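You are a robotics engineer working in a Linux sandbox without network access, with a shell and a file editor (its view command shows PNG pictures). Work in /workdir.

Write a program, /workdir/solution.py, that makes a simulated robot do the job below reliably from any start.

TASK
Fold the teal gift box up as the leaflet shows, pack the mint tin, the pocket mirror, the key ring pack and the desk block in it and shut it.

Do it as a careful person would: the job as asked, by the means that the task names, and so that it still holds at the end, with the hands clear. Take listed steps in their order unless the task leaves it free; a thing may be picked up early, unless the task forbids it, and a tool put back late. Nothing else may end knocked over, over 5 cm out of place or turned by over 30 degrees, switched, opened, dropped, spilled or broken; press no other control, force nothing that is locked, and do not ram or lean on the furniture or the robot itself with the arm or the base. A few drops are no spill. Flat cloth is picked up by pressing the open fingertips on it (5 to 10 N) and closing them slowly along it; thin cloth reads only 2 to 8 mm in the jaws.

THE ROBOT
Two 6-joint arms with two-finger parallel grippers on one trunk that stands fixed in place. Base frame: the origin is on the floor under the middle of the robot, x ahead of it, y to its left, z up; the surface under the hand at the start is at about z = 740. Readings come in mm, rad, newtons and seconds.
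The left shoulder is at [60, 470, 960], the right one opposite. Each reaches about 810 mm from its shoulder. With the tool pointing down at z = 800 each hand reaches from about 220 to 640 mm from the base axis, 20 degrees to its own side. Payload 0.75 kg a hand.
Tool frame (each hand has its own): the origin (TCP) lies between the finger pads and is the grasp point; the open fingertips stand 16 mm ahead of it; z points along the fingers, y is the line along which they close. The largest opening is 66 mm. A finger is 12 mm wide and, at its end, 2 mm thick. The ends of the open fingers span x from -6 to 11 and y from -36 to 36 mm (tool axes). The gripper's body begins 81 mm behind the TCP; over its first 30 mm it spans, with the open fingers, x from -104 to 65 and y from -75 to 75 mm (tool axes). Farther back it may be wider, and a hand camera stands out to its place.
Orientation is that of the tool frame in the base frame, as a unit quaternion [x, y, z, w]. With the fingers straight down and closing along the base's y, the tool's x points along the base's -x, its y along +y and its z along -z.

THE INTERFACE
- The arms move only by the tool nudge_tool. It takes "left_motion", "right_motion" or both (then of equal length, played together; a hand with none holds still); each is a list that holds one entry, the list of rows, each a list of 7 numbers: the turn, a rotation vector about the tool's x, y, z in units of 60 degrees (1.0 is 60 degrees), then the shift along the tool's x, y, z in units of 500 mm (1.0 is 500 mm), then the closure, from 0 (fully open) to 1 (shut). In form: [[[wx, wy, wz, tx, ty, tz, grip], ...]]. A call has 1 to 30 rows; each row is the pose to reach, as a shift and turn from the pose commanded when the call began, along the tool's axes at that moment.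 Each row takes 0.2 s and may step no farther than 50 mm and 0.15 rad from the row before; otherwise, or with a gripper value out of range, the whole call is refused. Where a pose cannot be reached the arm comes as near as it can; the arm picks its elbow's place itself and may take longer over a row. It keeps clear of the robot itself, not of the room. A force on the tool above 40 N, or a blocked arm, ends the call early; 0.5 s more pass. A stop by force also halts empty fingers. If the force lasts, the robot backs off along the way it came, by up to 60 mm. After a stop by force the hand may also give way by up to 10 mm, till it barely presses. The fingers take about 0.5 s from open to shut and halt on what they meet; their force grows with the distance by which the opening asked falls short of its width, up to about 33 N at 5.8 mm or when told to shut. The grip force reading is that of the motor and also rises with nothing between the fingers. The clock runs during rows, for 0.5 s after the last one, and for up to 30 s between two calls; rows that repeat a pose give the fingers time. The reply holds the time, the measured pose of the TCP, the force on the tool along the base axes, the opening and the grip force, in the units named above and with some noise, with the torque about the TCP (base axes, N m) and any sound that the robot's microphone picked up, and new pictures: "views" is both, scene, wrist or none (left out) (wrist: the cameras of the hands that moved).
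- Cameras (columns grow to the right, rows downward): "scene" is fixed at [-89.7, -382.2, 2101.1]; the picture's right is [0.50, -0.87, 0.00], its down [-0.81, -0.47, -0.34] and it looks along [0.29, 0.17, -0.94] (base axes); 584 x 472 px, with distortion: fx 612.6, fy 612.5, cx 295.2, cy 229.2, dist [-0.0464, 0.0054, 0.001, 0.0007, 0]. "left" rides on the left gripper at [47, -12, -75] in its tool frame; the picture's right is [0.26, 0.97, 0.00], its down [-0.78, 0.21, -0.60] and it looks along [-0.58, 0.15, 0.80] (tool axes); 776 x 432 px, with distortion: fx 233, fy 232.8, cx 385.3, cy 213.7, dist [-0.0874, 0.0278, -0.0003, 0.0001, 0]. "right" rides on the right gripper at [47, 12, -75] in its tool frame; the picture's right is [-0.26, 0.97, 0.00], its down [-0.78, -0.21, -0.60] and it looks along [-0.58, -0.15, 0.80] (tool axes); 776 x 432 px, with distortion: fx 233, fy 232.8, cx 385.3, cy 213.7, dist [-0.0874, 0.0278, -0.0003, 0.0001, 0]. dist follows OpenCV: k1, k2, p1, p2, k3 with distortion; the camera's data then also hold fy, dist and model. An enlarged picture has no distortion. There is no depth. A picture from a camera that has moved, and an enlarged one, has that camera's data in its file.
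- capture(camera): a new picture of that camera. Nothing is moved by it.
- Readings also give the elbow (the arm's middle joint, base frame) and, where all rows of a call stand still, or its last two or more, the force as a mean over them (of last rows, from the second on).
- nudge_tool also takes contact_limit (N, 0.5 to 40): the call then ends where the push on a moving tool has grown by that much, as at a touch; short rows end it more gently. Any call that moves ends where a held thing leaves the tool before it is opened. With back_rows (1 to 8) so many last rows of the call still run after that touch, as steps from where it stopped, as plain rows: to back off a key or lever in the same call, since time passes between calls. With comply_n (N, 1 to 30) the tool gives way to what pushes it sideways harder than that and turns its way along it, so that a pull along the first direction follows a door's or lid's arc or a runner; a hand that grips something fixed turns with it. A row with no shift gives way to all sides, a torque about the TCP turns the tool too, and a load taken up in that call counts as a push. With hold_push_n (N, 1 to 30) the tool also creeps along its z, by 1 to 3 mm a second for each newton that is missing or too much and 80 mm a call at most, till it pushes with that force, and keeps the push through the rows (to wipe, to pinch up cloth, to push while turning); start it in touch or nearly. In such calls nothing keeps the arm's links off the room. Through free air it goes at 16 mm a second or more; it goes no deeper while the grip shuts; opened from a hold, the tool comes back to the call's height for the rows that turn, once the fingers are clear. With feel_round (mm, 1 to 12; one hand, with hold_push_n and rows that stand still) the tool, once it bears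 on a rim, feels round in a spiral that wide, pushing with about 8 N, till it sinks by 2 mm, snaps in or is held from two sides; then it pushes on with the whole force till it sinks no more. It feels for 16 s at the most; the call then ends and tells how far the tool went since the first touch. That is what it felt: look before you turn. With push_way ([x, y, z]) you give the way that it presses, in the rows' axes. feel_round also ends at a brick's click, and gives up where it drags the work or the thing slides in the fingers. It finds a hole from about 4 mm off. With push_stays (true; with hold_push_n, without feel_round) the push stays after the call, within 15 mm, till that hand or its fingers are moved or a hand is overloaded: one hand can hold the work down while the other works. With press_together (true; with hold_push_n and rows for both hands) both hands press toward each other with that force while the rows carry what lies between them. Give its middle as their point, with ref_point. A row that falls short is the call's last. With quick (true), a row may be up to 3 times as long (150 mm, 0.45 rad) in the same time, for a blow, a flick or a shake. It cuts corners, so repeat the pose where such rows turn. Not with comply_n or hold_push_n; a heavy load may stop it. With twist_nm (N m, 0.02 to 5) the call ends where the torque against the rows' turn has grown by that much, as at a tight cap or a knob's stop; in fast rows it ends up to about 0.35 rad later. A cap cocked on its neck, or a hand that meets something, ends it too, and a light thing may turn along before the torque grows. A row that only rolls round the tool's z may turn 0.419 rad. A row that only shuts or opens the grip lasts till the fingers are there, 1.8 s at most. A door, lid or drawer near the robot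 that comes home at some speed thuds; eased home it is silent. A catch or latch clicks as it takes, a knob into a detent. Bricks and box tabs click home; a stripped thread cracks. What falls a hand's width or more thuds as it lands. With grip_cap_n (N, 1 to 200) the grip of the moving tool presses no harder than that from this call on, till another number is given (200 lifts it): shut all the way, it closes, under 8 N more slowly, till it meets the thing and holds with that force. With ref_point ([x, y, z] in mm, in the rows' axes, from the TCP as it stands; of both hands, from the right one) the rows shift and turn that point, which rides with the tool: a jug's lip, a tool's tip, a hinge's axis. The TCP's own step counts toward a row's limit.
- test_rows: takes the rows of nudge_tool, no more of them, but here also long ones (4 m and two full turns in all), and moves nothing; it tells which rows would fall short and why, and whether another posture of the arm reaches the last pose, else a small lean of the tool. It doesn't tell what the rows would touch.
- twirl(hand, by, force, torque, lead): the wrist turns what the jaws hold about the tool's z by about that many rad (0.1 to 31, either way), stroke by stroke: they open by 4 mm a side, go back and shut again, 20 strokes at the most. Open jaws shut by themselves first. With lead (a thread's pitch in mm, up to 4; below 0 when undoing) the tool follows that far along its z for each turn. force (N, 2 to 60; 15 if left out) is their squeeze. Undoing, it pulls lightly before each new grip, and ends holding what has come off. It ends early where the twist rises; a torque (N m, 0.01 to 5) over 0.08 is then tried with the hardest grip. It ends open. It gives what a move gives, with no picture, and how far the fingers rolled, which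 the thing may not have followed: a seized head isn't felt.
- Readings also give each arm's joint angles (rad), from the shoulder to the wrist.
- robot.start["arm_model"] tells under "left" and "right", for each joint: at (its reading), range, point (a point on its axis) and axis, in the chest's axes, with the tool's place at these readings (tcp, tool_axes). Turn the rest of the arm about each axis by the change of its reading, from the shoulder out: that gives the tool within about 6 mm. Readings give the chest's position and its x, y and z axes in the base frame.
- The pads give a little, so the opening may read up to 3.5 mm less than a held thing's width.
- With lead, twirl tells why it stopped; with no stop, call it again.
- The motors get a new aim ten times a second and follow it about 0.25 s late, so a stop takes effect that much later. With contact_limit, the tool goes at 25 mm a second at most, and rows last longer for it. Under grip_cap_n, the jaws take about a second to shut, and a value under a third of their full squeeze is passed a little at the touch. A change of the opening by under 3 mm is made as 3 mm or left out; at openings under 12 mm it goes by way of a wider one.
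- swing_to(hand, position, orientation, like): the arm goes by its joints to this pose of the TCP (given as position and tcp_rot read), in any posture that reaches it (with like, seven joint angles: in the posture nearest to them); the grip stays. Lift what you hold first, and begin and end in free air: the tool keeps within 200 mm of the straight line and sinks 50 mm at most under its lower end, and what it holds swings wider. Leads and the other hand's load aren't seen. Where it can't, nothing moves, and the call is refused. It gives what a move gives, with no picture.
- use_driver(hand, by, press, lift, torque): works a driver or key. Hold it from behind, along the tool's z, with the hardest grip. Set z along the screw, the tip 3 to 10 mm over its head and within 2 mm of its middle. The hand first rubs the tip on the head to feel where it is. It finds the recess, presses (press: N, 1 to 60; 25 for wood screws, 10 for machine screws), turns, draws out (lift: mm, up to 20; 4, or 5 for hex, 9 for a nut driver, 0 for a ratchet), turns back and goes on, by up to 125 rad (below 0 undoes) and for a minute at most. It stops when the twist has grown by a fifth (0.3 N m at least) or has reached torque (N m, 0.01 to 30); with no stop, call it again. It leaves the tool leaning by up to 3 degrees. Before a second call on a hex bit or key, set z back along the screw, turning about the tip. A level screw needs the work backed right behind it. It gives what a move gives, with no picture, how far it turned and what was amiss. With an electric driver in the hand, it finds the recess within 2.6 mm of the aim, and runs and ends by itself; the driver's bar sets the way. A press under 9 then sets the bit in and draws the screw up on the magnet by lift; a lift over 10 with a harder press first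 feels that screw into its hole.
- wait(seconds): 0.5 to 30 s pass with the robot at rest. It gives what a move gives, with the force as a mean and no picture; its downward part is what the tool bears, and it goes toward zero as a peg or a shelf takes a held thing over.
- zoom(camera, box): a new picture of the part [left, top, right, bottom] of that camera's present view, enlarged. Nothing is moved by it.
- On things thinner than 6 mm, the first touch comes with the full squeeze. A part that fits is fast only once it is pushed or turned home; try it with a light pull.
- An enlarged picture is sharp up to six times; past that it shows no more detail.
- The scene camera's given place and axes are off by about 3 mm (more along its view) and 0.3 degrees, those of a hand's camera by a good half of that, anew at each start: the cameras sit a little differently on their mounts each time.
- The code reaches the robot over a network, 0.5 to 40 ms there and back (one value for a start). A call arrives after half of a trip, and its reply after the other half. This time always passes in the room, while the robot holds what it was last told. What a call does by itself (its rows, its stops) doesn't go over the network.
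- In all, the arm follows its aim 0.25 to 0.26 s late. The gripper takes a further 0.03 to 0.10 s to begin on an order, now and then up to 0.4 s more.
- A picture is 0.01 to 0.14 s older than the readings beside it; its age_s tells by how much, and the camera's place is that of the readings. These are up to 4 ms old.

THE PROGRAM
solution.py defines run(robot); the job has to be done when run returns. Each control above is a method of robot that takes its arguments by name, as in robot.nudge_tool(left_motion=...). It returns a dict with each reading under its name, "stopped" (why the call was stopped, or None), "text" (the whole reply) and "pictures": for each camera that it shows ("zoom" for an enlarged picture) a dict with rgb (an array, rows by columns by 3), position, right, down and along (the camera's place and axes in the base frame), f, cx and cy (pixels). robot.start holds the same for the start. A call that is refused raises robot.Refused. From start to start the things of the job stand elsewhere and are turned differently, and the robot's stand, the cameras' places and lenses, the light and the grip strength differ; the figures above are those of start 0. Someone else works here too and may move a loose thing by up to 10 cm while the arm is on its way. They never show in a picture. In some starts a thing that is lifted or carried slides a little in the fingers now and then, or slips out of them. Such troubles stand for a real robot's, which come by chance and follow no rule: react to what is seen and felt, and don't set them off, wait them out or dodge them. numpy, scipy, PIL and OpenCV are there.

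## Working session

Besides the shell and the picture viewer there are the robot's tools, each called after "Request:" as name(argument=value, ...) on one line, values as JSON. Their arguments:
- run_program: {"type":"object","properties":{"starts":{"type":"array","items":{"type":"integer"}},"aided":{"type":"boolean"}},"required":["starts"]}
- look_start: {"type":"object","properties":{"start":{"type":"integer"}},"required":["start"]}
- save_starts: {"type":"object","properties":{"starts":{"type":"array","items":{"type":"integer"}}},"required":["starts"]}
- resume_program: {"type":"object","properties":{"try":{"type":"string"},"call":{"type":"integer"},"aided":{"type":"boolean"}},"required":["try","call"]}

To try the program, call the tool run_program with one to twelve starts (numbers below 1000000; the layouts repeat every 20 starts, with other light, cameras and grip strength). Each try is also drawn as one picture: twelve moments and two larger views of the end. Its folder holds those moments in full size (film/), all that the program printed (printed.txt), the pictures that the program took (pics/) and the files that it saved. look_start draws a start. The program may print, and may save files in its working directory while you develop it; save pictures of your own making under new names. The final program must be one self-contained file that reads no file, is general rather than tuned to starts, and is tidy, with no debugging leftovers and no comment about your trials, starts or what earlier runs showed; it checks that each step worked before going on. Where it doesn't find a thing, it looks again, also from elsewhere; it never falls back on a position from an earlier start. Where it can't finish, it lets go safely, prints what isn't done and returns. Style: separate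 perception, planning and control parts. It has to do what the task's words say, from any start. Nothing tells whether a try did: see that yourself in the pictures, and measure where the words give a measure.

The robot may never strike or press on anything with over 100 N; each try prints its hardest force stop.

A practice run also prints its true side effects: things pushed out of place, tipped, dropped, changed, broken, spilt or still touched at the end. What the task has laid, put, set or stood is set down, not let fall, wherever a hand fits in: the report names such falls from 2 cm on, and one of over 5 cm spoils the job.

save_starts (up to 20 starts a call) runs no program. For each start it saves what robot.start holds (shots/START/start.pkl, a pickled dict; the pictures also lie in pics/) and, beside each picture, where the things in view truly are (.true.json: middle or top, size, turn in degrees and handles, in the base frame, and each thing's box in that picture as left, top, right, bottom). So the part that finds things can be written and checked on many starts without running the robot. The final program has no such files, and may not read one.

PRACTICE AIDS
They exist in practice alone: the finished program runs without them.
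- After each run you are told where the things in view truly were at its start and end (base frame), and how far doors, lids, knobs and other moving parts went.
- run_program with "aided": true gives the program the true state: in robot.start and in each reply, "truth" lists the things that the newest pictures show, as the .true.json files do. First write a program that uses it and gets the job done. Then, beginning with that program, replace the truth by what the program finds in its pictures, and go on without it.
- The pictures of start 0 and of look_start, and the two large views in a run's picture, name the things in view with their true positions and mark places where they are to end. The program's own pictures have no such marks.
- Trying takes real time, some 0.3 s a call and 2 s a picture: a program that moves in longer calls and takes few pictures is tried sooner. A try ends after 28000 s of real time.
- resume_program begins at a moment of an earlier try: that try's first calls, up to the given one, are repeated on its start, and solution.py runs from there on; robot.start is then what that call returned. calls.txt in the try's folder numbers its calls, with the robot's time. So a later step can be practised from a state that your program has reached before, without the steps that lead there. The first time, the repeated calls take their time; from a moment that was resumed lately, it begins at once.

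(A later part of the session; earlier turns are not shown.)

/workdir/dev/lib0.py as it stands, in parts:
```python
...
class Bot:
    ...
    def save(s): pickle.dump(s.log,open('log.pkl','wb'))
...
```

```bash
cd /workdir; cat src/10_geometry.py src/20_box.py; sed -n 1,260p src/40_planning.py
```

```text
"""Fold the teal gift box, pack the four items in it and shut it.

Lengths are in mm, forces in N, angles in degrees (joint angles in rad).
Parts: geometry, the box model, perception, planning, control and the job.
"""
import contextlib
import copy
import itertools
import math
import re
from collections import namedtuple

import cv2
import numpy as np
from scipy.optimize import least_squares
from scipy.spatial.transform import Rotation

# ============================================================================
# Geometry
# ============================================================================

TABLE = 740.0
X, Y, UP = np.eye(3)
inv = np.linalg.inv
norm = np.linalg.norm


def sin(degrees):
    return math.sin(math.radians(degrees))


def cos(degrees):
    return math.cos(math.radians(degrees))


def unit(vector):
    return np.asarray(vector, float) / norm(vector)


def heading(vector):
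    return math.degrees(math.atan2(vector[1], vector[0]))


def from_rotvec(vector):
    return cv2.Rodrigues(np.asarray(vector, float))[0]


def to_rotvec(rotation):
    return Rotation.from_matrix(rotation).as_rotvec()


def turn(axis, degrees):
    return from_rotvec(unit(axis) * math.radians(degrees))


def pose(position, rotation):
    result = np.eye(4)
    result[:3, :3], result[:3, 3] = rotation, position
    return result


def table_pose(x, y, yaw):
    return pose([x, y, TABLE], turn(UP, yaw))


def about(point, rotation):
    """The motion that applies a rotation about a point."""
    return pose(point - rotation @ point, rotation)


def twist(vector):
    return pose(vector[:3], from_rotvec(vector[3:]))


def shifted(frame, offset):
    return pose(frame[:3, 3] + offset, frame[:3, :3])


def apply(frame, points):
    return np.asarray(points, float) @ frame[:3, :3].T + frame[:3, 3]


def blend(start, end, share):
    swing = to_rotvec(start[:3, :3].T @ end[:3, :3])
    return pose(start[:3, 3] + (end[:3, 3] - start[:3, 3]) * share,
                start[:3, :3] @ from_rotvec(swing * share))


def gap(start, end):
    """Distance (mm) and turn (rad) between two poses."""
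    return (norm(end[:3, 3] - start[:3, 3]),
            norm(to_rotvec(start[:3, :3].T @ end[:3, :3])))


# ============================================================================
# The box model
#
# Box frame: the origin is on the table under the middle of the base, +y runs
# toward the lid and +x toward the right side. Outlines are those of the flat
# blank, counter-clockwise from the crease; a fold angle is 0 when flat.
# ============================================================================

CARD = 3.0
Panel = namedtuple('Panel', 'parent crease outward width outline')


def make_panel(parent, outline):
    """A panel whose crease runs from the outline's last point to its first."""
    outline = np.array([[x, y, 0.0] for x, y in outline])
    crease = (outline[0] + outline[-1]) / 2 + UP * CARD / 2
    outward = unit(np.cross(UP, outline[0] - outline[-1]))
    width = ((outline - crease) @ outward).max()
    return Panel(parent, crease, outward, width, outline)


def make_panels():
    def mirrored(outline):
        return [(-x, y) for x, y in outline[::-1]]

    def symmetric(half):
        return half + mirrored(half)

    panels = {'base': make_panel(None, symmetric([(96.5, -101.5), (96.5, 101.5)]))}
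    for name, parent, half in (
            ('front wall', 'base', [(-97.8, -101.5), (-97.8, -151.6)]),
            ('wall top', 'front wall', [(-93.8, -151.6), (-93.8, -158)]),
            ('inner wall', 'wall top', [(-93.8, -158), (-90.7, -205.6)]),
            ('back wall', 'base', [(97.8, 101.5), (97.8, 153.2)]),
            ('lid', 'back wall', [(91.6, 153.2), (91.6, 346)]),
            ('lid flap', 'lid', [(87, 346), (75.6, 388)])):
        panels[name] = make_panel(parent, symmetric(half))
    for name, parent, outline in (
            ('side', 'base', [(96.5, -98), (146.2, -98), (146.2, 98), (96.5, 98)]),
            ('front ear', 'side', [(99.2, -98), (99.2, -157.2), (134, -157.2),
                                   (144, -136.8), (144, -98)]),
            ('back ear', 'side', [(144, 98), (144, 136.8), (134, 156.4),
                                  (99.2, 156.4), (99.2, 98)]),
            ('lid wing', 'lid', [(91.6, 159), (105, 165), (118, 178), (134, 204.8),
                                 (134, 322.8), (91.6, 339)])):
        for hand, points in (('right ', outline), ('left ', mirrored(outline))):
            panels[hand + name] = make_panel(
                hand + parent if parent == 'side' else parent, points)
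    return panels


PANELS = make_panels()
TAB = [(36, -205.5), (37.5, -208.5), (69, -208.5), (70.4, -205.5)]
SLOT = [(34.8, -96.8), (71.6, -96.8), (71.6, -92), (34.8, -92)]


class Box:
    """Where the box stands and how far each crease is folded."""

    def __init__(self, frame, angles=None):
        self.frame = frame
        self.angles = dict(angles or {name: 0.0 for name in PANELS if name != 'base'})

    @property
    def lid_angle(self):
        """The lid's angle to the table, which is 180 when it is shut."""
        return self.angles['back wall'] + self.angles['lid']

    def point(self, x, y, z=CARD):
        return apply(self.frame, [x, y, z])

    def direction(self, vector):
        return self.frame[:3, :3] @ vector

    def holds(self, place):
        """Whether a place (x, y) on the table lies within the base."""
        local = apply(inv(self.frame), [*place, TABLE])
        return (np.abs(local[:2]) < PANELS['base'].outline.max(0)[:2]).all()

    def panel_frames(self, **folds):
        """For each panel, the motion that takes it from the flat blank to the world."""
        angles = {**self.angles, **folds}
        frames = {'base': self.frame}
        for name, panel in PANELS.items():
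            if panel.parent:
                fold = turn(np.cross(panel.outward, UP), angles[name])
                frames[name] = frames[panel.parent] @ about(panel.crease, fold)
        return frames

    def crease(self, name):
        """Middle of a crease and the way that its panel points when unfolded."""
        panel = PANELS[name]
        parent = self.panel_frames()[panel.parent]
        return apply(parent, panel.crease), parent[:3, :3] @ panel.outward

    def hinges(self):
        """Name, middle and axis of each crease."""
        frames = self.panel_frames()
        return [(name, apply(frames[name], panel.crease),
                 frames[name][:3, :3] @ np.cross(panel.outward, UP))
                for name, panel in PANELS.items() if panel.parent]


def springback(angle):
    """The angle at which a crease stays after it was held at the given one."""
    return max(0.0, 0.635 * (angle - 10))


def overfold(angle):
    """The angle at which a crease has to be held so as to stay at the given one."""
    return angle / 0.635 + 10


# ============================================================================
# Planning
#
# A plan is a list of steps. Each gives the tool's true pose, the opening to
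# ask for, and the force and torque that the tool is to put on the work.
# ============================================================================

MAX_OPENING = 66.0
FINGERTIP = 16.0
TRAVEL_HEIGHT = 130.0
SHOULDERS = {'left': np.array([60.0, 470.0, 960.0]), 'right': np.array([60.0, -470.0, 960.0])}

Step = namedtuple('Step', 'tool opening wrench rows', defaults=(None, np.zeros(6), 1))


def tool_axes(closing, toward=X, lean=0.0):
    """Fingers down and closing along one direction, then the hand leant toward another."""
    closing = unit([closing[0], closing[1], 0])
    upright = np.stack([np.cross(UP, closing), closing, -UP], 1)
    return turn(np.cross(UP, toward), lean) @ upright


def fingertip(point, rotation, opening=None, push=(0, 0, 0), aside=0.0, rows=1):
    """The step that puts a fingertip, so far aside of the tool's axis, at a point."""
    lever = rotation @ [0, aside, FINGERTIP]
    wrench = np.r_[push, np.cross(lever, push) / 1000]
    return Step(pose(point - lever, rotation), opening, wrench, rows)


def reaching_axes(side, *points):
    """The natural orientation for pressing at these points, leant as the reach needs."""
    spans = [(point - SHOULDERS[side]) * [1, 1, 0] for point in points]
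    span = max(spans, key=norm)
    lean = math.degrees(math.asin(np.clip((norm(span) - 565) / 216, 0, 0.65)))
    return tool_axes(np.cross(UP, span), -span, lean)


def parking_pose(side):
    sign = 1 if side == 'left' else -1
    return pose([300, sign * 330, TABLE + 240], tool_axes(turn(UP, -sign * 30) @ Y))


class Slide:
    """Steps that press a spot of the box and slide it from one pose to another."""
    PRESS = 9.0

    def __init__(self, side, start, goal, spot):
        self.path = [apply(blend(start, goal, share), [*spot, CARD]) for share in (0, 0.3, 0.6, 1)]
        self.rotation = reaching_axes(side, *self.path)
        self.down = -self.PRESS * UP
        self.pull = self.down + 0.4 * self.PRESS * unit(self.path[-1] - self.path[0] + 1e-6)
        self.end = self.path[-1]

    def above(self):
        return fingertip(self.path[0] + 75 * UP, self.rotation, 0)

    def touch(self):
        return [fingertip(self.path[0] + 4 * UP, self.rotation),
                fingertip(self.path[0], self.rotation, push=self.down, rows=3)]

    def draw(self):
        return [fingertip(point, self.rotation, push=self.pull) for point in self.path + [self.end]]

    def make_up(self, moved):
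        """Aim past the end by as much as the hand has trailed."""
        self.end = self.end + (self.path[-1] - self.path[0] - moved) * [1, 1, 0]

    def finish(self):
        return [fingertip(self.end, self.rotation, push=self.pull, rows=3),
                fingertip(self.end + 8 * UP, self.rotation, rows=2),
                fingertip(self.end + 75 * UP, self.rotation)]


class FlapStroke:
    """Steps that fold a flap up from the table with one hand.

    The inner fingertip pins the card just inside the crease and the outer
    finger takes the flap's edge. The hand then rolls about the inner tip.
    """
    LEVEL, INSET, PRESS = -2.5, 5.0, 33.0

    def __init__(self, box, names, along, sign):
        crease, self.outward = box.crease(names[0])
        self.origin = crease + CARD / 2 * UP + along * np.cross(UP, self.outward)
        self.sign = sign
        self.angle = sum(box.angles[name] for name in names)
        last = PANELS[names[-1]]
        edge = apply(box.panel_frames()[names[-1]], last.crease + last.width * last.outward)
        self.reach = max((edge - crease) @ self.outward, 0.0)
        self.span = self.reach + self.INSET - 1
        self.deep = last.width
        self.wide = min(self.span + 9, MAX_OPENING)
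        self.press = self.PRESS

    def step(self, inset, roll, width, opening=None, height=0.0, press=0.0, rows=1):
        rotation = tool_axes(self.sign * self.outward, -self.outward, roll)
        point = self.origin - (inset + 1) * self.outward + height * UP
        push = -press * (UP + 0.06 * self.outward)
        return fingertip(point, rotation, opening, push, -self.sign * (width / 2 + 1), rows)

    def above(self, height, press=0.0, rows=1):
        return self.step(self.INSET, self.LEVEL, self.wide, self.wide, height, press, rows)

    def take_edge(self):
        return [self.step(self.INSET, self.LEVEL, self.wide, press=self.PRESS, rows=3),
                self.step(self.INSET, self.LEVEL, self.span, max(self.span - 14, 0), press=self.PRESS),
                self.step(self.INSET, self.LEVEL, self.span, press=self.PRESS, rows=4)]

    def lift(self, start, end, per_row):
        return [self.step(self.INSET, roll, self.span, press=self.press)
                for roll in np.linspace(start, end, math.ceil((end - start) / per_row) + 1)[1:]]

    def let_down(self, roll):
        """Roll back until the crease no longer pushes, then let go."""
        held = self.angle + roll + 5
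        slack = max(roll - held + springback(held), 3)
        return [self.step(self.INSET, slack, self.span, press=12, rows=5),
                self.step(self.INSET, slack, self.span, height=4, rows=2),
                self.step(self.INSET + 3, slack, self.wide, self.wide, height=6, rows=2),
                self.step(self.INSET + 3, 0, self.wide, height=75, rows=4)]

    def pinch(self, press):
        return [self.step(self.INSET, self.LEVEL, self.wide, press=press),
                self.step(2, 0, CARD, 0, press=press, rows=6),
                self.step(2, 0, CARD, 0, press=press, rows=3)]

    def roll_over(self, roll):
        """With the flap pinched, roll clear of the table, so that the card follows freely."""
        return [self.step(2, 0, CARD, height=1.5, rows=4)] + [
            self.step(2, part, CARD, height=1.5)
            for part in np.linspace(0, roll, math.ceil(roll / 3) + 1)[1:]]

    def roll_back(self, start, end):
        steps = [self.step(2, roll, CARD, height=1.5)
                 for roll in np.linspace(start, end, math.ceil((start - end) / 3.5) + 1)[1:]]
        return steps + [self.step(2, end, CARD, height=4, rows=2),
                        self.step(14, end, 30, 30, height=6, rows=3),
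                        self.step(14, 0, 30, height=70, rows=4)]


class FoldOver(FlapStroke):
    """Steps that fold a standing flap far over, so that it stays upright.

    The fingers come down astride the flap, the inner tip as far inside the
    crease as the opening allows, and the outer one closes over it.
    """

    def __init__(self, box, names, along, sign):
        super().__init__(box, names, along, sign)
        self.inset = min(self.deep, MAX_OPENING - 8 - self.reach)

    def above(self, height, press=0.0, rows=1):
        return self.step(self.inset, 2, MAX_OPENING, MAX_OPENING, height, press, rows)

    def leaning(self, angle, press, rows):
        roll = float(np.clip(angle - 84, 2, 44))
        radius = self.deep if angle - roll < 90 else (self.inset * sin(roll) + 1) / sin(angle - roll)
        width = min(self.inset * cos(roll) + radius * cos(angle - roll) + 0.5, MAX_OPENING)
        return self.step(self.inset, roll, width, width, press=press, rows=rows)

    def fold(self, angle):
        return ([self.above(0, 30, rows=2)]
                + [self.leaning(part, 30, 2 if part < 125 else 4)
                   for part in np.linspace(self.angle, angle, 11)])

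    def come_back(self, angle):
        steps = [self.leaning(part, np.interp(part, [95, angle], [12, 24]), 2)
                 for part in np.linspace(angle, 85, 8)]
        return ([step._replace(opening=min(step.opening + 8, MAX_OPENING)) for step in steps]
                + [self.above(0, 10, rows=2), self.above(5, rows=2), self.above(75)])


class Carry:
    """Steps that take a standing wall by its faces and slide the box to a pose."""

    def __init__(self, box, name, goal, sign):
        crease, outward = box.crease(name)
        rotation = tool_axes(sign * outward, outward, 90 - box.angles[name])
        self.grasp = fingertip(crease - 20 * rotation[:, 2], rotation).tool
        self.path = [blend(box.frame, goal, share) @ inv(box.frame) @ self.grasp
                     for share in (0.25, 0.5, 0.75, 1)]

    @staticmethod
    def over(tool):
        return shifted(tool, -55 * tool[:3, 2])

    def take(self):
        return [Step(self.grasp), Step(self.grasp, 0, rows=3), Step(self.grasp, rows=2)]

    def draw(self):
        return [Step(tool) for tool in self.path] + [Step(self.path[-1], rows=2)]

    def leave(self):
        return [Step(self.path[-1], 34, rows=3), Step(self.over(self.path[-1]))]


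class EarStroke:
    """Steps that swing an ear inward with one hand.

    The inner fingertip pins the box where the ear is to end, and the outer
    finger closes toward it along an arc about the ear's crease. The hand leans
    more and more away from the side wall on the way.
    """
    PRESS = 24.0

    def __init__(self, box, name, sign):
        self.hinge, self.along = box.crease(name)
        self.inward = -box.crease(PANELS[name].parent)[1]
        self.sign = sign
        angle = box.angles[name]
        self.start = angle - (29 if angle < 0 else 27 if angle < 66 else 22)
        self.end, *self.leans = (104, 0, 0) if angle < 35 else (139, 0, 18) if angle < 66 else (150, 12, 30)
        self.radius = min(31.5 / sin((self.end + 4 - self.start) / 2), 42)
        self.pin = self.on_arc(self.end + 4, self.radius + 3)

    def on_arc(self, angle, radius):
        point = self.hinge + radius * (cos(angle) * self.along + sin(angle) * self.inward)
        return np.array([point[0], point[1], TABLE + CARD])

    def step(self, angle, height=0.0, press=0.0, rows=1):
        share = (angle - self.start) / (self.end - self.start)
        outer = self.on_arc(angle, self.radius + 6 * share - 3)
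        outward, width = unit(outer - self.pin), min(norm(outer - self.pin), MAX_OPENING)
        away = unit(((outer + self.pin) / 2 - self.hinge) * [1, 1, 0])
        lean = np.interp(share, [0, 0.8], self.leans)
        rotation = turn(np.cross(UP, away), lean) @ tool_axes(self.sign * outward, -outward, 3)
        return fingertip(self.pin + (height + 6 * sin(lean)) * UP, rotation, width, -press * UP,
                         -self.sign * (width / 2 + 1), rows)

    def sweep(self, start, end, press):
        count = math.ceil(abs(end - start) / 10)
        return [self.step(angle, 0, press) for angle in np.linspace(start, end, count + 1)[1:]]

    def swing_in(self):
        return ([self.step(self.start, 5, rows=5), self.step(self.start, 0, self.PRESS, rows=3)]
                + self.sweep(self.start, self.end - 7, self.PRESS))

    def swing_back(self):
        free = max(springback(self.end) - 20, self.start)
        return (self.sweep(self.end - 7, free, self.PRESS)
                + [self.step(free, 5, rows=2), self.step(free, 70)])


class EarPush:
    """Steps that push an ear far in with the closed fingers, while the other hand holds the box."""
    RADIUS, HEIGHT = 44.0, 24.0

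    def __init__(self, box, name, sign, end):
        self.hinge, self.along = box.crease(name)
        self.inward = -box.crease(PANELS[name].parent)[1]
        behind = unit((self.along + self.inward) * [1, 1, 0])
        self.rotation = tool_axes(sign * behind, behind, 21)
        self.start, self.end = box.angles[name] - 30, end

    def step(self, angle, height=0.0, force=0.0, rows=1):
        point = self.hinge + self.RADIUS * (cos(angle) * self.along + sin(angle) * self.inward)
        point[2] = TABLE + self.HEIGHT + height
        push = force * (cos(angle) * self.inward - sin(angle) * self.along)
        return fingertip(point, self.rotation, 0, push, rows=rows)
```

```bash
cd /workdir; cat src/50_control.py; cat dev/harness.py; cat dev/b.sh dev/l.sh
```

```text
# ============================================================================
# Control
# ============================================================================

class Stopped(Exception):
    """A motion could not be planned or ended before its last row."""


class Chain:
    """Kinematics of one arm, from the model that the robot reports."""
    JOINTS = [0, 1, 3, 4, 5, 6]

    def __init__(self, model, chest):
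        def column(key):
            return np.array(model[key], float)[self.JOINTS]

        self.rest, self.limits = column('at'), column('range')
        self.points = column('point') + chest
        self.axes = np.array([unit(axis) for axis in column('axis')])
        tool = Rotation.from_matrix(np.array(model['tool_axes']).T).as_matrix()
        self.tool = pose(np.array(model['tcp']) + chest, tool)

    def links(self, joints):
        """The tool's pose, and a point on each joint's axis with that axis."""
        frame, points, axes = np.eye(4), [], []
        for point, axis, angle in zip(self.points, self.axes, joints - self.rest):
            points.append(frame[:3, :3] @ point + frame[:3, 3])
            axes.append(frame[:3, :3] @ axis)
            frame = frame @ about(point, from_rotvec(axis * angle))
        return frame @ self.tool, np.array(points), np.array(axes)

    def forward(self, joints):
        return self.links(joints)[0]

    def jacobian(self, joints):
        tool, points, axes = self.links(joints)
        return tool, np.vstack([np.cross(axes, tool[:3, 3] - points).T, axes.T])

    def weight_torques(self, joints):
        tool, points, axes = self.links(joints)
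        masses = ((0.8, (points[1] + points[2]) / 2, 2),
                  (0.7, (points[2] + points[4]) / 2, 3),
                  (0.9, 0.55 * points[4] + 0.45 * tool[:3, 3] - 8 * tool[:3, 0], 6))
        torques = np.zeros(6)
        for mass, centre, carriers in masses:
            moments = np.cross(centre - points, -9.81e-3 * mass * UP)
            torques[:carriers] += (axes * moments).sum(1)[:carriers]
        return torques

    def inverse(self, goal, joints):
        """The joint angles near the given ones that reach a pose, or None."""
        scale = np.array([1, 1, 1, 200, 200, 200.0])
        for _ in range(60):
            tool, jacobian = self.jacobian(joints)
            swing = to_rotvec(goal[:3, :3] @ tool[:3, :3].T)
            error = np.r_[goal[:3, 3] - tool[:3, 3], swing] * scale
            if norm(error) < 0.05:
                return joints
            jacobian *= scale[:, None]
            change = np.linalg.solve(jacobian.T @ jacobian + 100 * np.eye(6), jacobian.T @ error)
            joints = np.clip(joints + change * min(1, 0.4 / np.abs(change).max()), *self.limits.T)
        return None

    def posture(self, goal):
        """The elbow-up joint angles that reach a pose, or None."""
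        azimuth = math.radians(heading(goal[:3, 3] - self.points[0]))
        yaw = math.radians(heading(np.cross(goal[:3, 1], UP)))
        roll = np.clip((azimuth - yaw + math.pi) % math.tau - math.pi, -2.9, 2.9)
        sense = self.axes[0, 2]
        return self.inverse(goal, np.array([sense * azimuth, 0.4, 1.3, 0, 1.5, sense * roll]))


class Hand:
    """One arm: turns wanted poses and pushes into poses to command.

    The joints are soft and have friction, so each command leads its aim by the
    friction lag, the sag under the arm's weight and the give under the push.
    """
    LAG = np.radians([0.28, 0.75, 0.45, 0.22, 0.22, 0.4])
    SAG = np.radians([0, 0.19, 0.11, 0, 0, 0])
    GIVE = np.radians([0.55, 0.2, 0.25, 0.57, 0.57, 1.0])

    def __init__(self, side, start):
        self.side = side
        self.chain = Chain(start['arm_model'][side], np.array(start['chest position']))
        self.offsets = np.zeros(6)
        self.mount = np.eye(4)
        self.read(start)
        self.opening = self.width
        self.forget_command()

    def read(self, reply):
        rotation = Rotation.from_quat(reply[self.side + '_tcp_rot']).as_matrix()
        self.reading = pose(reply[self.side + '_position'], rotation)
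        coarse = np.array(reply[self.side + '_joint angles'])[Chain.JOINTS]
        fine = self.chain.inverse(self.reading, coarse)
        self.joints = coarse if fine is None else fine
        self.width = reply[self.side + '_grip_width']
        self.force = np.array(reply[self.side + '_force'])
        self.squeeze = reply[self.side + '_gripper_force']

    def forget_command(self):
        """After a stop the robot's command is the pose that it reads."""
        self.command, self.aim = self.reading, self.joints
        self.lead, self.give, self.relief, self.bias, self.wrench = np.zeros((5, 6))

    @property
    def tool(self):
        return self.chain.forward(self.joints + self.offsets)

    @property
    def aimed_tool(self):
        return self.chain.forward(self.aim + self.offsets)

    @property
    def miss(self):
        """How far the tool stands from where it is aimed."""
        return (self.tool - self.aimed_tool)[:3, 3]

    def posture(self, goal):
        joints = self.chain.posture(goal)
        if joints is None:
            raise Stopped(f'the {self.side} hand cannot reach {goal[:3, 3].round()}')
        return joints - self.offsets

    def aim_at(self, joints, wrench):
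        """Under a firm press the lead is kept from adding to the motors' downward force."""
        levers = self.chain.jacobian(joints)[1].T * [1e-3, 1e-3, 1e-3, 1, 1, 1]
        compliance = self.GIVE[:, None] * levers
        give = compliance @ wrench
        travel = joints + give - self.aim - self.give
        self.lead = np.clip(self.lead + travel / math.radians(0.15), -1, 1)
        rise = np.linalg.lstsq(compliance, self.lead * self.LAG, rcond=1e-4)[0][2]
        self.relief = -compliance[:, 2] * rise * np.interp(-wrench[2], [14, 22], [0, 1])
        self.aim, self.give, self.wrench = joints, give, wrench
        return self.row()

    def row(self):
        sag = self.SAG * self.chain.weight_torques(self.aim)
        joints = self.aim + self.give + self.relief + self.lead * self.LAG - sag + self.bias
        return self.chain.forward(joints), self.opening

    def rows_needed(self, step, pace):
        distance, angle = gap(self.aimed_tool, step.tool)
        push = norm(step.wrench[:3] - self.wrench[:3])
        return max(step.rows, math.ceil(max(distance / pace, angle * 300 / pace, push / 8) - 1e-3))

    def rows_to(self, step, count):
        start, wrench, opening = self.aimed_tool, self.wrench, self.opening
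        rows = []
        for share in np.arange(1, count + 1) / count:
            joints = self.chain.inverse(blend(start, step.tool, share), self.aim + self.offsets)
            if joints is None:
                raise Stopped(f'the {self.side} hand cannot reach {step.tool[:3, 3].round()}')
            if step.opening is not None:
                self.opening = opening + (step.opening - opening) * share
            rows.append(self.aim_at(joints - self.offsets, wrench + (step.wrench - wrench) * share))
        return rows

    def rows_by_joints(self, goal):
        start, end = self.aim, self.posture(goal)
        distance, angle = gap(self.aimed_tool, goal)
        count = math.ceil(max(distance / 38, angle / 0.12, np.abs(end - start).max() / 0.13, 1))
        return [self.aim_at(start + (end - start) * share, np.zeros(6))
                for share in np.arange(1, count + 1) / count]

    def trim_row(self):
        """A row that takes out what the joints still miss of their aim."""
        error = self.aim - self.joints
        off = np.abs(error) > np.radians([0.1, 0.1, 0.12, 0.25, 0.25, 0.4])
        engaged = np.abs(self.lead) > 0.99
        short = engaged & (np.sign(error) == np.sign(self.lead))
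        self.bias = self.bias + off * error * np.where(short, 0.8, 0.5 * engaged)
        self.lead = np.where(off & ~short, np.sign(error), self.lead)
        return self.row()


class Rig:
    """Both arms and the cameras behind the robot's interface."""

    def __init__(self, robot):
        self.robot = robot
        self.hands = {side: Hand(side, robot.start) for side in ('left', 'right')}
        self.clicks = 0

    def note(self, reply):
        self.clicks += sum(line.count('click') for line in re.findall('heard.*', reply['text']))
        for hand in self.hands.values():
            if hand.side + '_position' in reply:
                hand.read(reply)
        return reply

    def move(self, pace=30, **plans):
        """Play lists of steps, given under 'left' and 'right', at up to pace mm a row."""
        options = {key: plans.pop(key) for key in list(plans) if key not in self.hands}
        before = {side: dict(vars(self.hands[side])) for side in plans}
        rows = {side: [] for side in plans}
        try:
            for steps in zip(*plans.values()):
                moves = [(self.hands[side], step) for side, step in zip(plans, steps)]
                count = max(hand.rows_needed(step, pace) for hand, step in moves)
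                for hand, step in moves:
                    rows[hand.side] += hand.rows_to(step, count)
        except Stopped:
            for side, state in before.items():
                vars(self.hands[side]).update(state)
            raise
        self.send(rows, **options)

    def send(self, rows, loaded=False, **options):
        """Play rows. Unless loaded, go on where the robot stops because the grip has eased."""
        while any(rows.values()):
            rows = self.split_long_rows(rows)
            motions = {}
            for side, track in rows.items():
                hand = self.hands[side]
                motions[side + '_motion'] = [[self.encode(inv(hand.command) @ tool, opening)
                                              for tool, opening in track[:30]]]
                hand.command = track[:30][-1][0]
            reply = self.note(self.robot.nudge_tool(**motions, **options))
            eased = re.search(r'row (\d+) .(\w+) hand.*left the tool', reply['stopped'] or '')
            played = 30
            if eased and not loaded:
                played = int(eased[1])
                for side in sorted(rows, key=lambda side: side == eased[2]):
                    self.set_command(side, rows[side][:played][-1][0])
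            else:
                self.check(reply, rows)
            rows = {side: track[played:] for side, track in rows.items()}

    def check(self, reply, sides):
        if reply['stopped'] or 'out of reach' in reply['text']:
            for side, hand in self.hands.items():
                if side in sides or side in (reply['stopped'] or ''):
                    hand.forget_command()
            raise Stopped(reply['stopped'] or 'out of reach')

    def split_long_rows(self, rows):
        last = {side: self.hands[side].command for side in rows}
        result = {side: [] for side in rows}
        for together in zip(*rows.values()):
            gaps = [gap(last[side], tool) for side, (tool, _) in zip(rows, together)]
            count = max(1, math.ceil(max(max(d / 49, a / 0.148) for d, a in gaps)))
            for side, (tool, opening) in zip(rows, together):
                result[side] += [(blend(last[side], tool, (i + 1) / count), opening)
                                 for i in range(count)]
                last[side] = tool
        return result

    @staticmethod
    def encode(change, opening):
        row = np.r_[to_rotvec(change[:3, :3]) / (math.pi / 3), change[:3, 3] / 500,
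                    np.clip(1 - opening / MAX_OPENING, 0, 1)]
        return [float(value) for value in row]

    def travel(self, side, goal, opening=None, height=TRAVEL_HEIGHT, **options):
        """Go to a pose through free air, by way of the given height over the table."""
        hand = self.hands[side]
        rows, start = [], hand.aimed_tool
        hand.posture(goal)
        far = norm((goal - start)[:2, 3]) > 40 or gap(start, goal)[1] > 0.35
        if far and start[2, 3] < TABLE + height - 5:
            step = Step(shifted(start, UP * (TABLE + height - start[2, 3])))
            rows += hand.rows_to(step, hand.rows_needed(step, 35))
        if opening is not None:
            hand.opening = opening
        if far and goal[2, 3] < TABLE + height - 5:
            rows += hand.rows_by_joints(shifted(goal, UP * (TABLE + height - goal[2, 3])))
        rows += hand.rows_by_joints(goal)
        self.send({side: rows + rows[-1:] * 2}, **options)
        if gap(hand.tool, goal)[0] > 8:
            self.anchor(side)

    def anchor(self, side):
        hand = self.hands[side]
        hand.bias = np.zeros(6)
        self.set_command(side, hand.row()[0])

    def set_command(self, side, command):
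        """Rows count from the robot's last command, which a stop leaves unknown: give it a known one."""
        hand = self.hands[side]
        try:
            reply = self.note(self.robot.swing_to(
                hand=side, position=command[:3, 3].tolist(),
                orientation=Rotation.from_matrix(command[:3, :3]).as_quat().tolist(),
                like=np.insert(hand.joints, 2, 0).tolist()))
        except self.robot.Refused:
            hand.command = hand.reading
            return
        hand.command = command
        self.check(reply, [side])

    def trim(self, side):
        self.send({side: [self.hands[side].trim_row()]})

    def touch_down(self, side, plan):
        """Feel for the work in two light presses, and shift the plan to the height found."""
        for press in (4, 15):
            self.move(**{side: [plan.above(0, press, rows=3)]})
            plan.origin = plan.origin + (self.hands[side].miss[2] - 0.3) * UP

    def wait(self, seconds):
        self.note(self.robot.wait(seconds=seconds))

    def hand_picture(self, side):
        """A picture from a hand's camera, and that camera's nominal pose on the tool."""
        picture = self.note(self.robot.capture(camera=side))['pictures'][side]
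        return picture, inv(self.hands[side].reading) @ camera_pose(picture)

    def scene_picture(self, window):
        reply = self.robot.zoom(camera='scene', box=[int(round(edge)) for edge in window])
        return self.note(reply)['pictures']['zoom']

# ---------------------------------------------------------------- dev harness
import glob, os, pickle, time, traceback
cv2.setNumThreads(1)
np.set_printoptions(precision=1, suppress=True, linewidth=170)
_LOG = open('out.txt', 'w')
def wrap(degrees): return (degrees + 180) % 360 - 180
def log(*a): print(*a, file=_LOG, flush=True)
def V(v, p=1): return '[' + ' '.join('%.*f' % (p, x) for x in np.ravel(v)) + ']'
class Proxy:
    def __init__(s, robot): s.r = robot; s.start = robot.start; s.n = 0; s.t = robot.start['time_s']; s.truth = {}; s.Refused = getattr(robot, 'Refused', KeyError)
    def __getattr__(s, name):
        def call(**k):
            r = getattr(s.r, name)(**k); s.n += 1; s.t = r.get('time_s', s.t)
            if r.get('pictures'): s.truth.update({tname(t): t for t in r.get('truth') or []})
            t = [l[:130] for l in r.get('text', '').splitlines() if not l.startswith(('left_', 'right_', 'time_s', 'chest')) and len(l) > 3 and 'joints allow' not in l and 'stops so far' not in l and 'picture' not in l and '.png' not in l]
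            if t and not r.get('pictures'): log('  TEXT', s.n, t)
            return r
        return call
def tname(t): return t['name'].replace('teal gift box', '').strip()
def short(n): return ''.join(w[0] for w in n.split())
def anc(n):
    p = PANELS[n].parent
    return [] if p in (None, 'base') else [p] + anc(p)
def truth_box(box, T):
    box = Box(box.frame, box.angles)
    for n in FOLDS:
        if n in T: box.angles[n] = T[n]['now']
    if '' in T: box.frame = table_pose(*T['']['centre'][:2], T['']['yaw'])
    if 'lid' in T and 'back wall' not in T:
        d = apply(inv(box.frame), T['lid']['pivot']) - PANELS['back wall'].crease
        a = math.degrees(math.asin(np.clip(d[2] / 51.7, -1, 1))); box.angles['back wall'] = a if a < 55 else math.degrees(math.acos(np.clip(d[1] / 51.7, -1, 1)))
    x0 = np.r_[box.frame[:2, 3], heading(box.frame[:3, 0])]
    def res(x):
        b = Box(table_pose(*x), box.angles); F = b.panel_frames(); r = list((x - x0) * .001)
        if '' in T: r += list(x[:2] - T['']['centre'][:2]) + [wrap(x[2] - T['']['yaw'])]
        for n in ('left side', 'right side', 'front wall', 'back wall'):
            if n in T:
                p = PANELS[n]; ax = b.direction(np.cross(p.outward, UP)); d = np.array(T[n]['pivot']) - apply(b.frame, p.crease)
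                r += list((d - ax * (d @ ax) * n.endswith('side'))[:2])
        return r
    box.frame = table_pose(*least_squares(res, x0, loss='soft_l1').x)
    return box
def xyz(F): return np.r_[F[:2, 3], heading(F[:3, 0]) % 360]
def pack_view(v):
    p = dict(v.picture); p['rgb'] = cv2.imencode('.jpg', p['rgb'], [1, 97])[1]
    return p, v.eye, tuple(v.slack[[0, 3]])
_track = track
def track(box, views, searches):
    fit = _track(box, views, searches)
    if len(views) > 1: track.last = (box, views, searches, fit)
    return fit
_look = Job.look
def dev_look(self, side, *searches):
    R = self.rig.robot; R.truth = {}
    try: return _look(self, side, *searches)
    finally:
        box, views, searches, fit = track.last; tb = truth_box(self.box, R.truth); A = self.box.angles
        pickle.dump(dict(prior=(box.frame, box.angles), views=[pack_view(v) for v in views], searches=searches, truth=(tb.frame, tb.angles), seen=[n for n in R.truth if n in PANELS], side=side), open('look_%04d.pkl' % R.n, 'wb'))
        unk = [n for o in searches for n in o[0]]; d = xyz(self.box.frame) - xyz(tb.frame)
        txt = ' '.join('%s=%.0f%s' % (short(n), A[n], '(%.0f!)' % tb.angles[n] if abs(A[n] - tb.angles[n]) > 2.5 else '') for n in FOLDS if n in unk and abs(A[n]) + abs(tb.angles[n]) > 1 or abs(A[n] - tb.angles[n]) > 4)
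        log('t%.0f c%d %s' % (R.t, R.n, side[0]), V(xyz(self.box.frame), 0), 'e' + V(d), 'z%.1f' % (fit.eyes[0] - views[0].eye)[2, 3], fit.matches, txt)
Job.look = dev_look
_guard = Job.guard
@contextlib.contextmanager
def dev_guard(self, *sides):
    with _guard(self, *sides):
        try: yield
        except Stopped as e:
            log('  STOP c%d' % self.rig.robot.n, [f.name for f in traceback.extract_tb(e.__traceback__)][1:4], str(e)[:60]); raise
Job.guard = dev_guard
_send = Rig.send
_TR = open('trace.txt', 'w')
def dev_send(self, rows, **k):
    n0 = self.robot.n
    try: _send(self, rows, **k)
    finally:
        st = [f.name for f in traceback.extract_stack()[:-1] if f.name not in ('move', '<module>', 'run', 'dev_look', 'dev_move', 'w')][-2:]
        print('c%d' % self.robot.n, '/'.join(st), *['%s e%s F%s w%.1f s%.0f' % (s[0], V((h.tool - h.aimed_tool)[:3, 3]), V(h.force, 0), h.width, h.squeeze) for s, h in self.hands.items() if s in rows], file=_TR, flush=True)
Rig.send = dev_send
_hv = Job.hand_view
def dev_hand_view(self, side):
    v = _hv(self, side); R = self.rig.robot
    if traceback.extract_stack()[-2].name != 'look' or traceback.extract_stack()[-4].name == 'pack':
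        pickle.dump(dict(view=pack_view(v), truth={n: R.truth[n] for n in R.truth if n in ITEMS}, box=self.box.frame, by=traceback.extract_stack()[-2].name), open('item_%04d.pkl' % R.n, 'wb'))
    return v
Job.hand_view = dev_hand_view
def sight_text(n, s):
    t = _R.truth.get(n); sp = ITEMS[n].spin
    return '%s %.2f ' % (n[:4], s.score) + (V([s.x - t['centre'][0], s.y - t['centre'][1], (s.yaw - t['yaw'] + sp / 2) % sp - sp / 2], 0) if t else V(s[1:], 0))
_fi, _fn = find_items, find_item_near
def find_items(*a):
    F = _fi(*a); log('  c%d survey' % _R.n, *[sight_text(n, s) for n, s in F.items()]); return F
def find_item_near(view, name, *a, **k):
    s = _fn(view, name, *a, **k); log('  c%d near' % _R.n, sight_text(name, s)); return s
_ip = Job.is_packed
def dev_is_packed(self, name, view):
    x = _ip(self, name, view); s = item_candidates([view], name, self.box.point(*ITEMS[name].slot), 14, 1.0)[0]; t = _R.truth.get(name)
    print('   packed?', name[:4], '%.2f' % s.score, V(apply(inv(self.box.frame), [s.x, s.y, 0])[:2], 0), 'true', V(apply(inv(truth_box(self.box, _R.truth).frame), t['centre']), 0) if t else '', file=_LOG, end='\n' if name == list(ITEMS)[-1] else '')
    return x
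Job.is_packed = dev_is_packed
_cal = calibrate
def calibrate(chains, S, c):
    arms, sc = _cal(chains, S, c); pickle.dump((S, c, {k: vars(v) for k, v in chains.items()}) if 0 else ([tuple(s) for s in S], c, {k: vars(v) for k, v in chains.items()}), open('cal.pkl', 'wb'))
    E = np.array([(chains[s.side].forward(s.joints + arms[s.side][0]) @ s.mount @ arms[s.side][1] - sc @ s.eye)[:3, 3] for s in S])
    calibrate.text = 'cal n=%d ' % len(S) + ' '.join(k[0] + V(np.degrees(a[0])) + V(a[1][:3, 3]) for k, a in arms.items()) + ' scene' + V(apply(sc, c) - c) + ' res' + V(E.std(0))
    return arms, sc
def ckpt(job, name):
    R = job.rig.robot
    d = {k: v for k, v in vars(job).items() if k not in ('rig', 'hands', 'box', 'scene', 'sights')}
    H = {s: ({k: v for k, v in vars(h).items() if k != 'chain'}, vars(h.chain)) for s, h in job.hands.items()}
    pickle.dump(dict(job=d, hands=H, box=vars(job.box), t=R.t, n=R.n, scene=job.scene.picture, new=1), open(f'ck_{name}.pkl', 'wb')); log('CKPT', name, 'call', R.n, 't %.0f' % R.t, 'wall %.0f cpu %.0f' % (time.time() - T0, time.process_time()))
def load(job, d, R):
    job.placed = set(); job.settled = LOCKED if d['box']['angles']['front wall'] > 82 else {}; vars(job).update(d['job']); job.rig = Rig.__new__(Rig); job.rig.robot = R; job.rig.clicks = 0; job.rig.hands = job.hands = {}
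    for s, (v, c) in d['hands'].items():
        h = job.hands[s] = Hand.__new__(Hand); vars(h).update(v); h.chain = Chain.__new__(Chain); vars(h.chain).update(c)
    job.box = Box(None); vars(job.box).update(d['box']); job.box.angles.update(job.settled); R.n = d['n']; job.scene = View(d['scene'], camera_pose(d['scene'])); job.sights = {}
def begin(robot):
    global _R
    R = _R = Proxy(robot)
    if robot.start['time_s'] == 0: return Job(R), None
    for f in ([DRY] if 'DRY' in globals() else sorted(glob.glob('/workdir/runs/*/ck_*.pkl'))[::-1]):
        d = pickle.load(open(f, 'rb'))
        if 'new' in d and ('DRY' in globals() or abs(d['t'] - R.t) < 2.5 and all(np.allclose(d['hands'][s][0]['reading'][:3, 3], robot.start[s + '_position'], atol=.6) for s in ('left', 'right'))):
            job = Job.__new__(Job); load(job, d, R); log('resumed', f); return job, os.path.basename(f)[3:-4]
    raise RuntimeError('no checkpoint')
def stages(job): return [f for _, f in job.steps()]
def run(robot):
    global T0
    T0 = time.time(); job, done = begin(robot); S = stages(job); names = [f.__name__ for f in S]
    try:
        for f in S[names.index(done) + 1 if done in names else 0:]:
            f()
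            if f.__name__ == 'find_blank': log(getattr(calibrate, 'text', ''))
            ckpt(job, f.__name__)
        log('DONE')
    except Exception as e:
        log('FAILED', e if isinstance(e, GiveUp) else traceback.format_exc()[-700:])
        if 'DRY' in globals(): raise
    log('end wall %.0f' % (time.time() - T0))
#!/bin/bash
cd /workdir; cat src/*.py dev/harness.py "$@" > solution.py
#!/bin/bash
# l.sh run_dir from_ckpt [to_ckpt] : compact log
sed -n "/CKPT $2/,/CKPT ${3:-zzz}/p" /workdir/runs/$1/out.txt | grep -v "TEXT.*stopped in row" | sed "s/stopped in row/row/; s/'//g; s/the force on the tool pas.*/FORCE/; s/ lfe=9[01]//; s/ rfe=9[01]//" | cut -c1-${W:-150}
```

```bash
cd /workdir; ls runs/071_start102 | head; ls runs/071_start102/pics | wc -l; ls runs/071_start102/pics | tail -24; tail -30 runs/071_start102/calls.txt | cut -c1-120
```

```text
calls.txt
film
film.png
pics
printed.txt
solution.py
444
845_right.json
845_right.png
846_zoom.json
846_zoom.png
847_zoom.json
847_zoom.png
851_right.json
851_right.png
852_zoom.json
852_zoom.png
853_zoom.json
853_zoom.png
857_right.json
857_right.png
858_zoom.json
858_zoom.png
859_zoom.json
859_zoom.png
863_right.json
863_right.png
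864_zoom.json
864_zoom.png
865_zoom.json
865_zoom.png
780 1400.0 s zoom
781 1400.4 s zoom
782 1401.6 s swing_to
783 1402.3 s swing_to
784 1403.5 s nudge_tool
785 1403.5 s capture
786 1403.5 s zoom
787 1403.8 s zoom
788 1405.0 s swing_to
789 1405.7 s swing_to
790 1406.9 s nudge_tool
791 1406.9 s capture
792 1407.0 s zoom
793 1407.4 s zoom
794 1408.6 s swing_to
795 1409.4 s swing_to
796 1410.5 s nudge_tool
797 1410.5 s capture
798 1410.6 s zoom
799 1410.8 s zoom
800 1412.0 s swing_to
801 1412.7 s swing_to
802 1413.8 s nudge_tool
803 1413.9 s capture
804 1413.9 s zoom
805 1414.2 s zoom
806 1415.3 s swing_to
807 1416.0 s swing_to
808 1416.7 s swing_to
809 1417.5 s swing_to
```

```bash
cd /workdir; sed -n 505,680p runs/071_start108/calls.txt | cut -c1-60 | awk '{printf "%s %s %s; ", $1,$2,$3} END {print ""}'; ls runs/071_start108/pics | grep png | tail -34 | tr '\n' ' '
```

```text
505 974.7 s; 506 975.8 s; 507 982.8 s; 508 984.3 s; 509 992.9 s; 510 997.8 s; 511 999.0 s; 512 999.0 s; 513 999.1 s; 514 1002.5 s; 515 1002.5 s; 516 1002.6 s; 517 1007.0 s; 518 1009.5 s; 519 1011.4 s; 520 1014.8 s; 521 1014.8 s; 522 1014.9 s; 523 1016.5 s; 524 1017.3 s; 525 1018.6 s; 526 1019.7 s; 527 1022.5 s; 528 1024.5 s; 529 1027.7 s; 530 1028.8 s; 531 1028.8 s; 532 1028.9 s; 533 1030.7 s; 534 1031.4 s; 535 1032.5 s; 536 1033.7 s; 537 1036.9 s; 538 1038.7 s; 539 1041.8 s; 540 1043.0 s; 541 1043.0 s; 542 1043.1 s; 543 1045.0 s; 544 1045.7 s; 545 1046.8 s; 546 1047.9 s; 547 1050.7 s; 548 1052.4 s; 549 1055.6 s; 550 1056.7 s; 551 1056.8 s; 552 1056.8 s; 553 1058.7 s; 554 1059.5 s; 555 1060.6 s; 556 1061.7 s; 557 1064.5 s; 558 1066.6 s; 559 1069.8 s; 560 1070.9 s; 561 1070.9 s; 562 1071.0 s; 563 1073.1 s; 564 1073.8 s; 565 1075.0 s; 566 1076.1 s; 567 1079.0 s; 568 1080.7 s; 569 1083.8 s; 570 1085.0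 s; 571 1085.0 s; 572 1085.1 s; 573 1086.9 s; 574 1087.6 s; 575 1088.8 s; 576 1089.9 s; 577 1092.6 s; 578 1094.7 s; 579 1097.8 s; 580 1099.0 s; 581 1099.0 s; 582 1099.1 s; 583 1101.8 s; 584 1102.5 s; 585 1103.6 s; 586 1104.6 s; 587 1106.3 s; 588 1107.4 s; 589 1108.2 s; 590 1108.9 s; 591 1112.0 s; 592 1112.0 s; 593 1112.1 s; 594 1115.9 s; 595 1117.6 s; 596 1119.4 s; 597 1122.7 s; 598 1122.7 s; 599 1122.8 s; 600 1124.6 s; 601 1125.3 s; 602 1126.5 s; 603 1127.6 s; 604 1130.5 s; 605 1132.6 s; 606 1135.7 s; 607 1136.9 s; 608 1136.9 s; 609 1137.0 s; 610 1138.8 s; 611 1139.6 s; 612 1140.7 s; 613 1141.8 s; 614 1145.1 s; 615 1146.6 s; 616 1149.8 s; 617 1150.9 s; 618 1150.9 s; 619 1151.0 s; 620 1152.9 s; 621 1153.6 s; 622 1154.7 s; 623 1155.8 s; 624 1158.6 s; 625 1160.1 s; 626 1163.6 s; 627 1165.5 s; 628 1168.7 s; 629 1169.9 s; 630 1169.9 s; 631 1170.0 s; 632 1171.8 s; 633 1172.5 s; 634 1173.7 s; 635 1175.0 s; 636 1177.7 s; 637 1179.3 s; 638 1182.8 s; 639 1185.2 s; 640 1188.7 s; 641 1194.3 s; 642 1197.5 s; 643 1198.6 s; 644 1198.7 s; 645 1198.7 s; 646 1200.8 s; 647 1201.5 s; 648 1202.6 s; 649 1203.8 s; 650 1206.5 s; 651 1208.8 s; 652 1212.2 s; 653 1218.7 s; 654 1221.8 s; 655 1223.0 s; 656 1223.0 s; 657 1223.1 s; 658 1225.7 s; 659 1226.5 s; 660 1227.6 s; 661 1228.7 s; 662 1231.2 s; 663 1235.8 s; 664 1244.3 s; 665 1249.9 s; 666 1251.1 s; 667 1251.1 s; 668 1251.2 s; 669 1252.9 s; 670 1253.6 s; 671 1254.6 s; 672 1255.7 s; 673 1256.8 s; 674 1264.2 s; 675 1265.9 s; 676 1274.4 s; 677 1279.4 s; 678 1280.1 s; 679 1280.9 s; 
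564_right.png 565_zoom.png 567_right.png 568_zoom.png 574_right.png 575_zoom.png 584_right.png 585_zoom.png 594_right.png 595_zoom.png 604_right.png 605_zoom.png 615_right.png 616_zoom.png 625_right.png 626_zoom.png 635_right.png 636_zoom.png 646_right.png 647_zoom.png 652_right.png 653_zoom.png 663_right.png 664_zoom.png 673_right.png 674_zoom.png 685_right.png 686_zoom.png 700_right.png 701_zoom.png 712_right.png 713_zoom.png 723_right.png 724_zoom.png 
```

```bash
cd /workdir; python3 - <<'E'
from PIL import Image
def mont(fs,out,w=520,cols=3):
    ims=[Image.open(f).convert('RGB') for f in fs]
    h=int(w*0.7); rows=(len(ims)+cols-1)//cols
    M=Image.new('RGB',(w*cols,h*rows))
    for i,im in enumerate(ims):
        im.thumbnail((w,h)); M.paste(im,((i%cols)*w,(i//cols)*h))
    M.save(out)
p='runs/071_start102/pics/'
mont([p+x for x in('857_right.png','858_zoom.png','859_zoom.png')],'pics/m.png',w=600)
p='runs/071_start108/pics/'
mont([p+x for x in('574_right.png','575_zoom.png','604_right.png','635_right.png','673_right.png','674_zoom.png')],'pics/m2.png',w=600)
E
```

```text
(no output)
```

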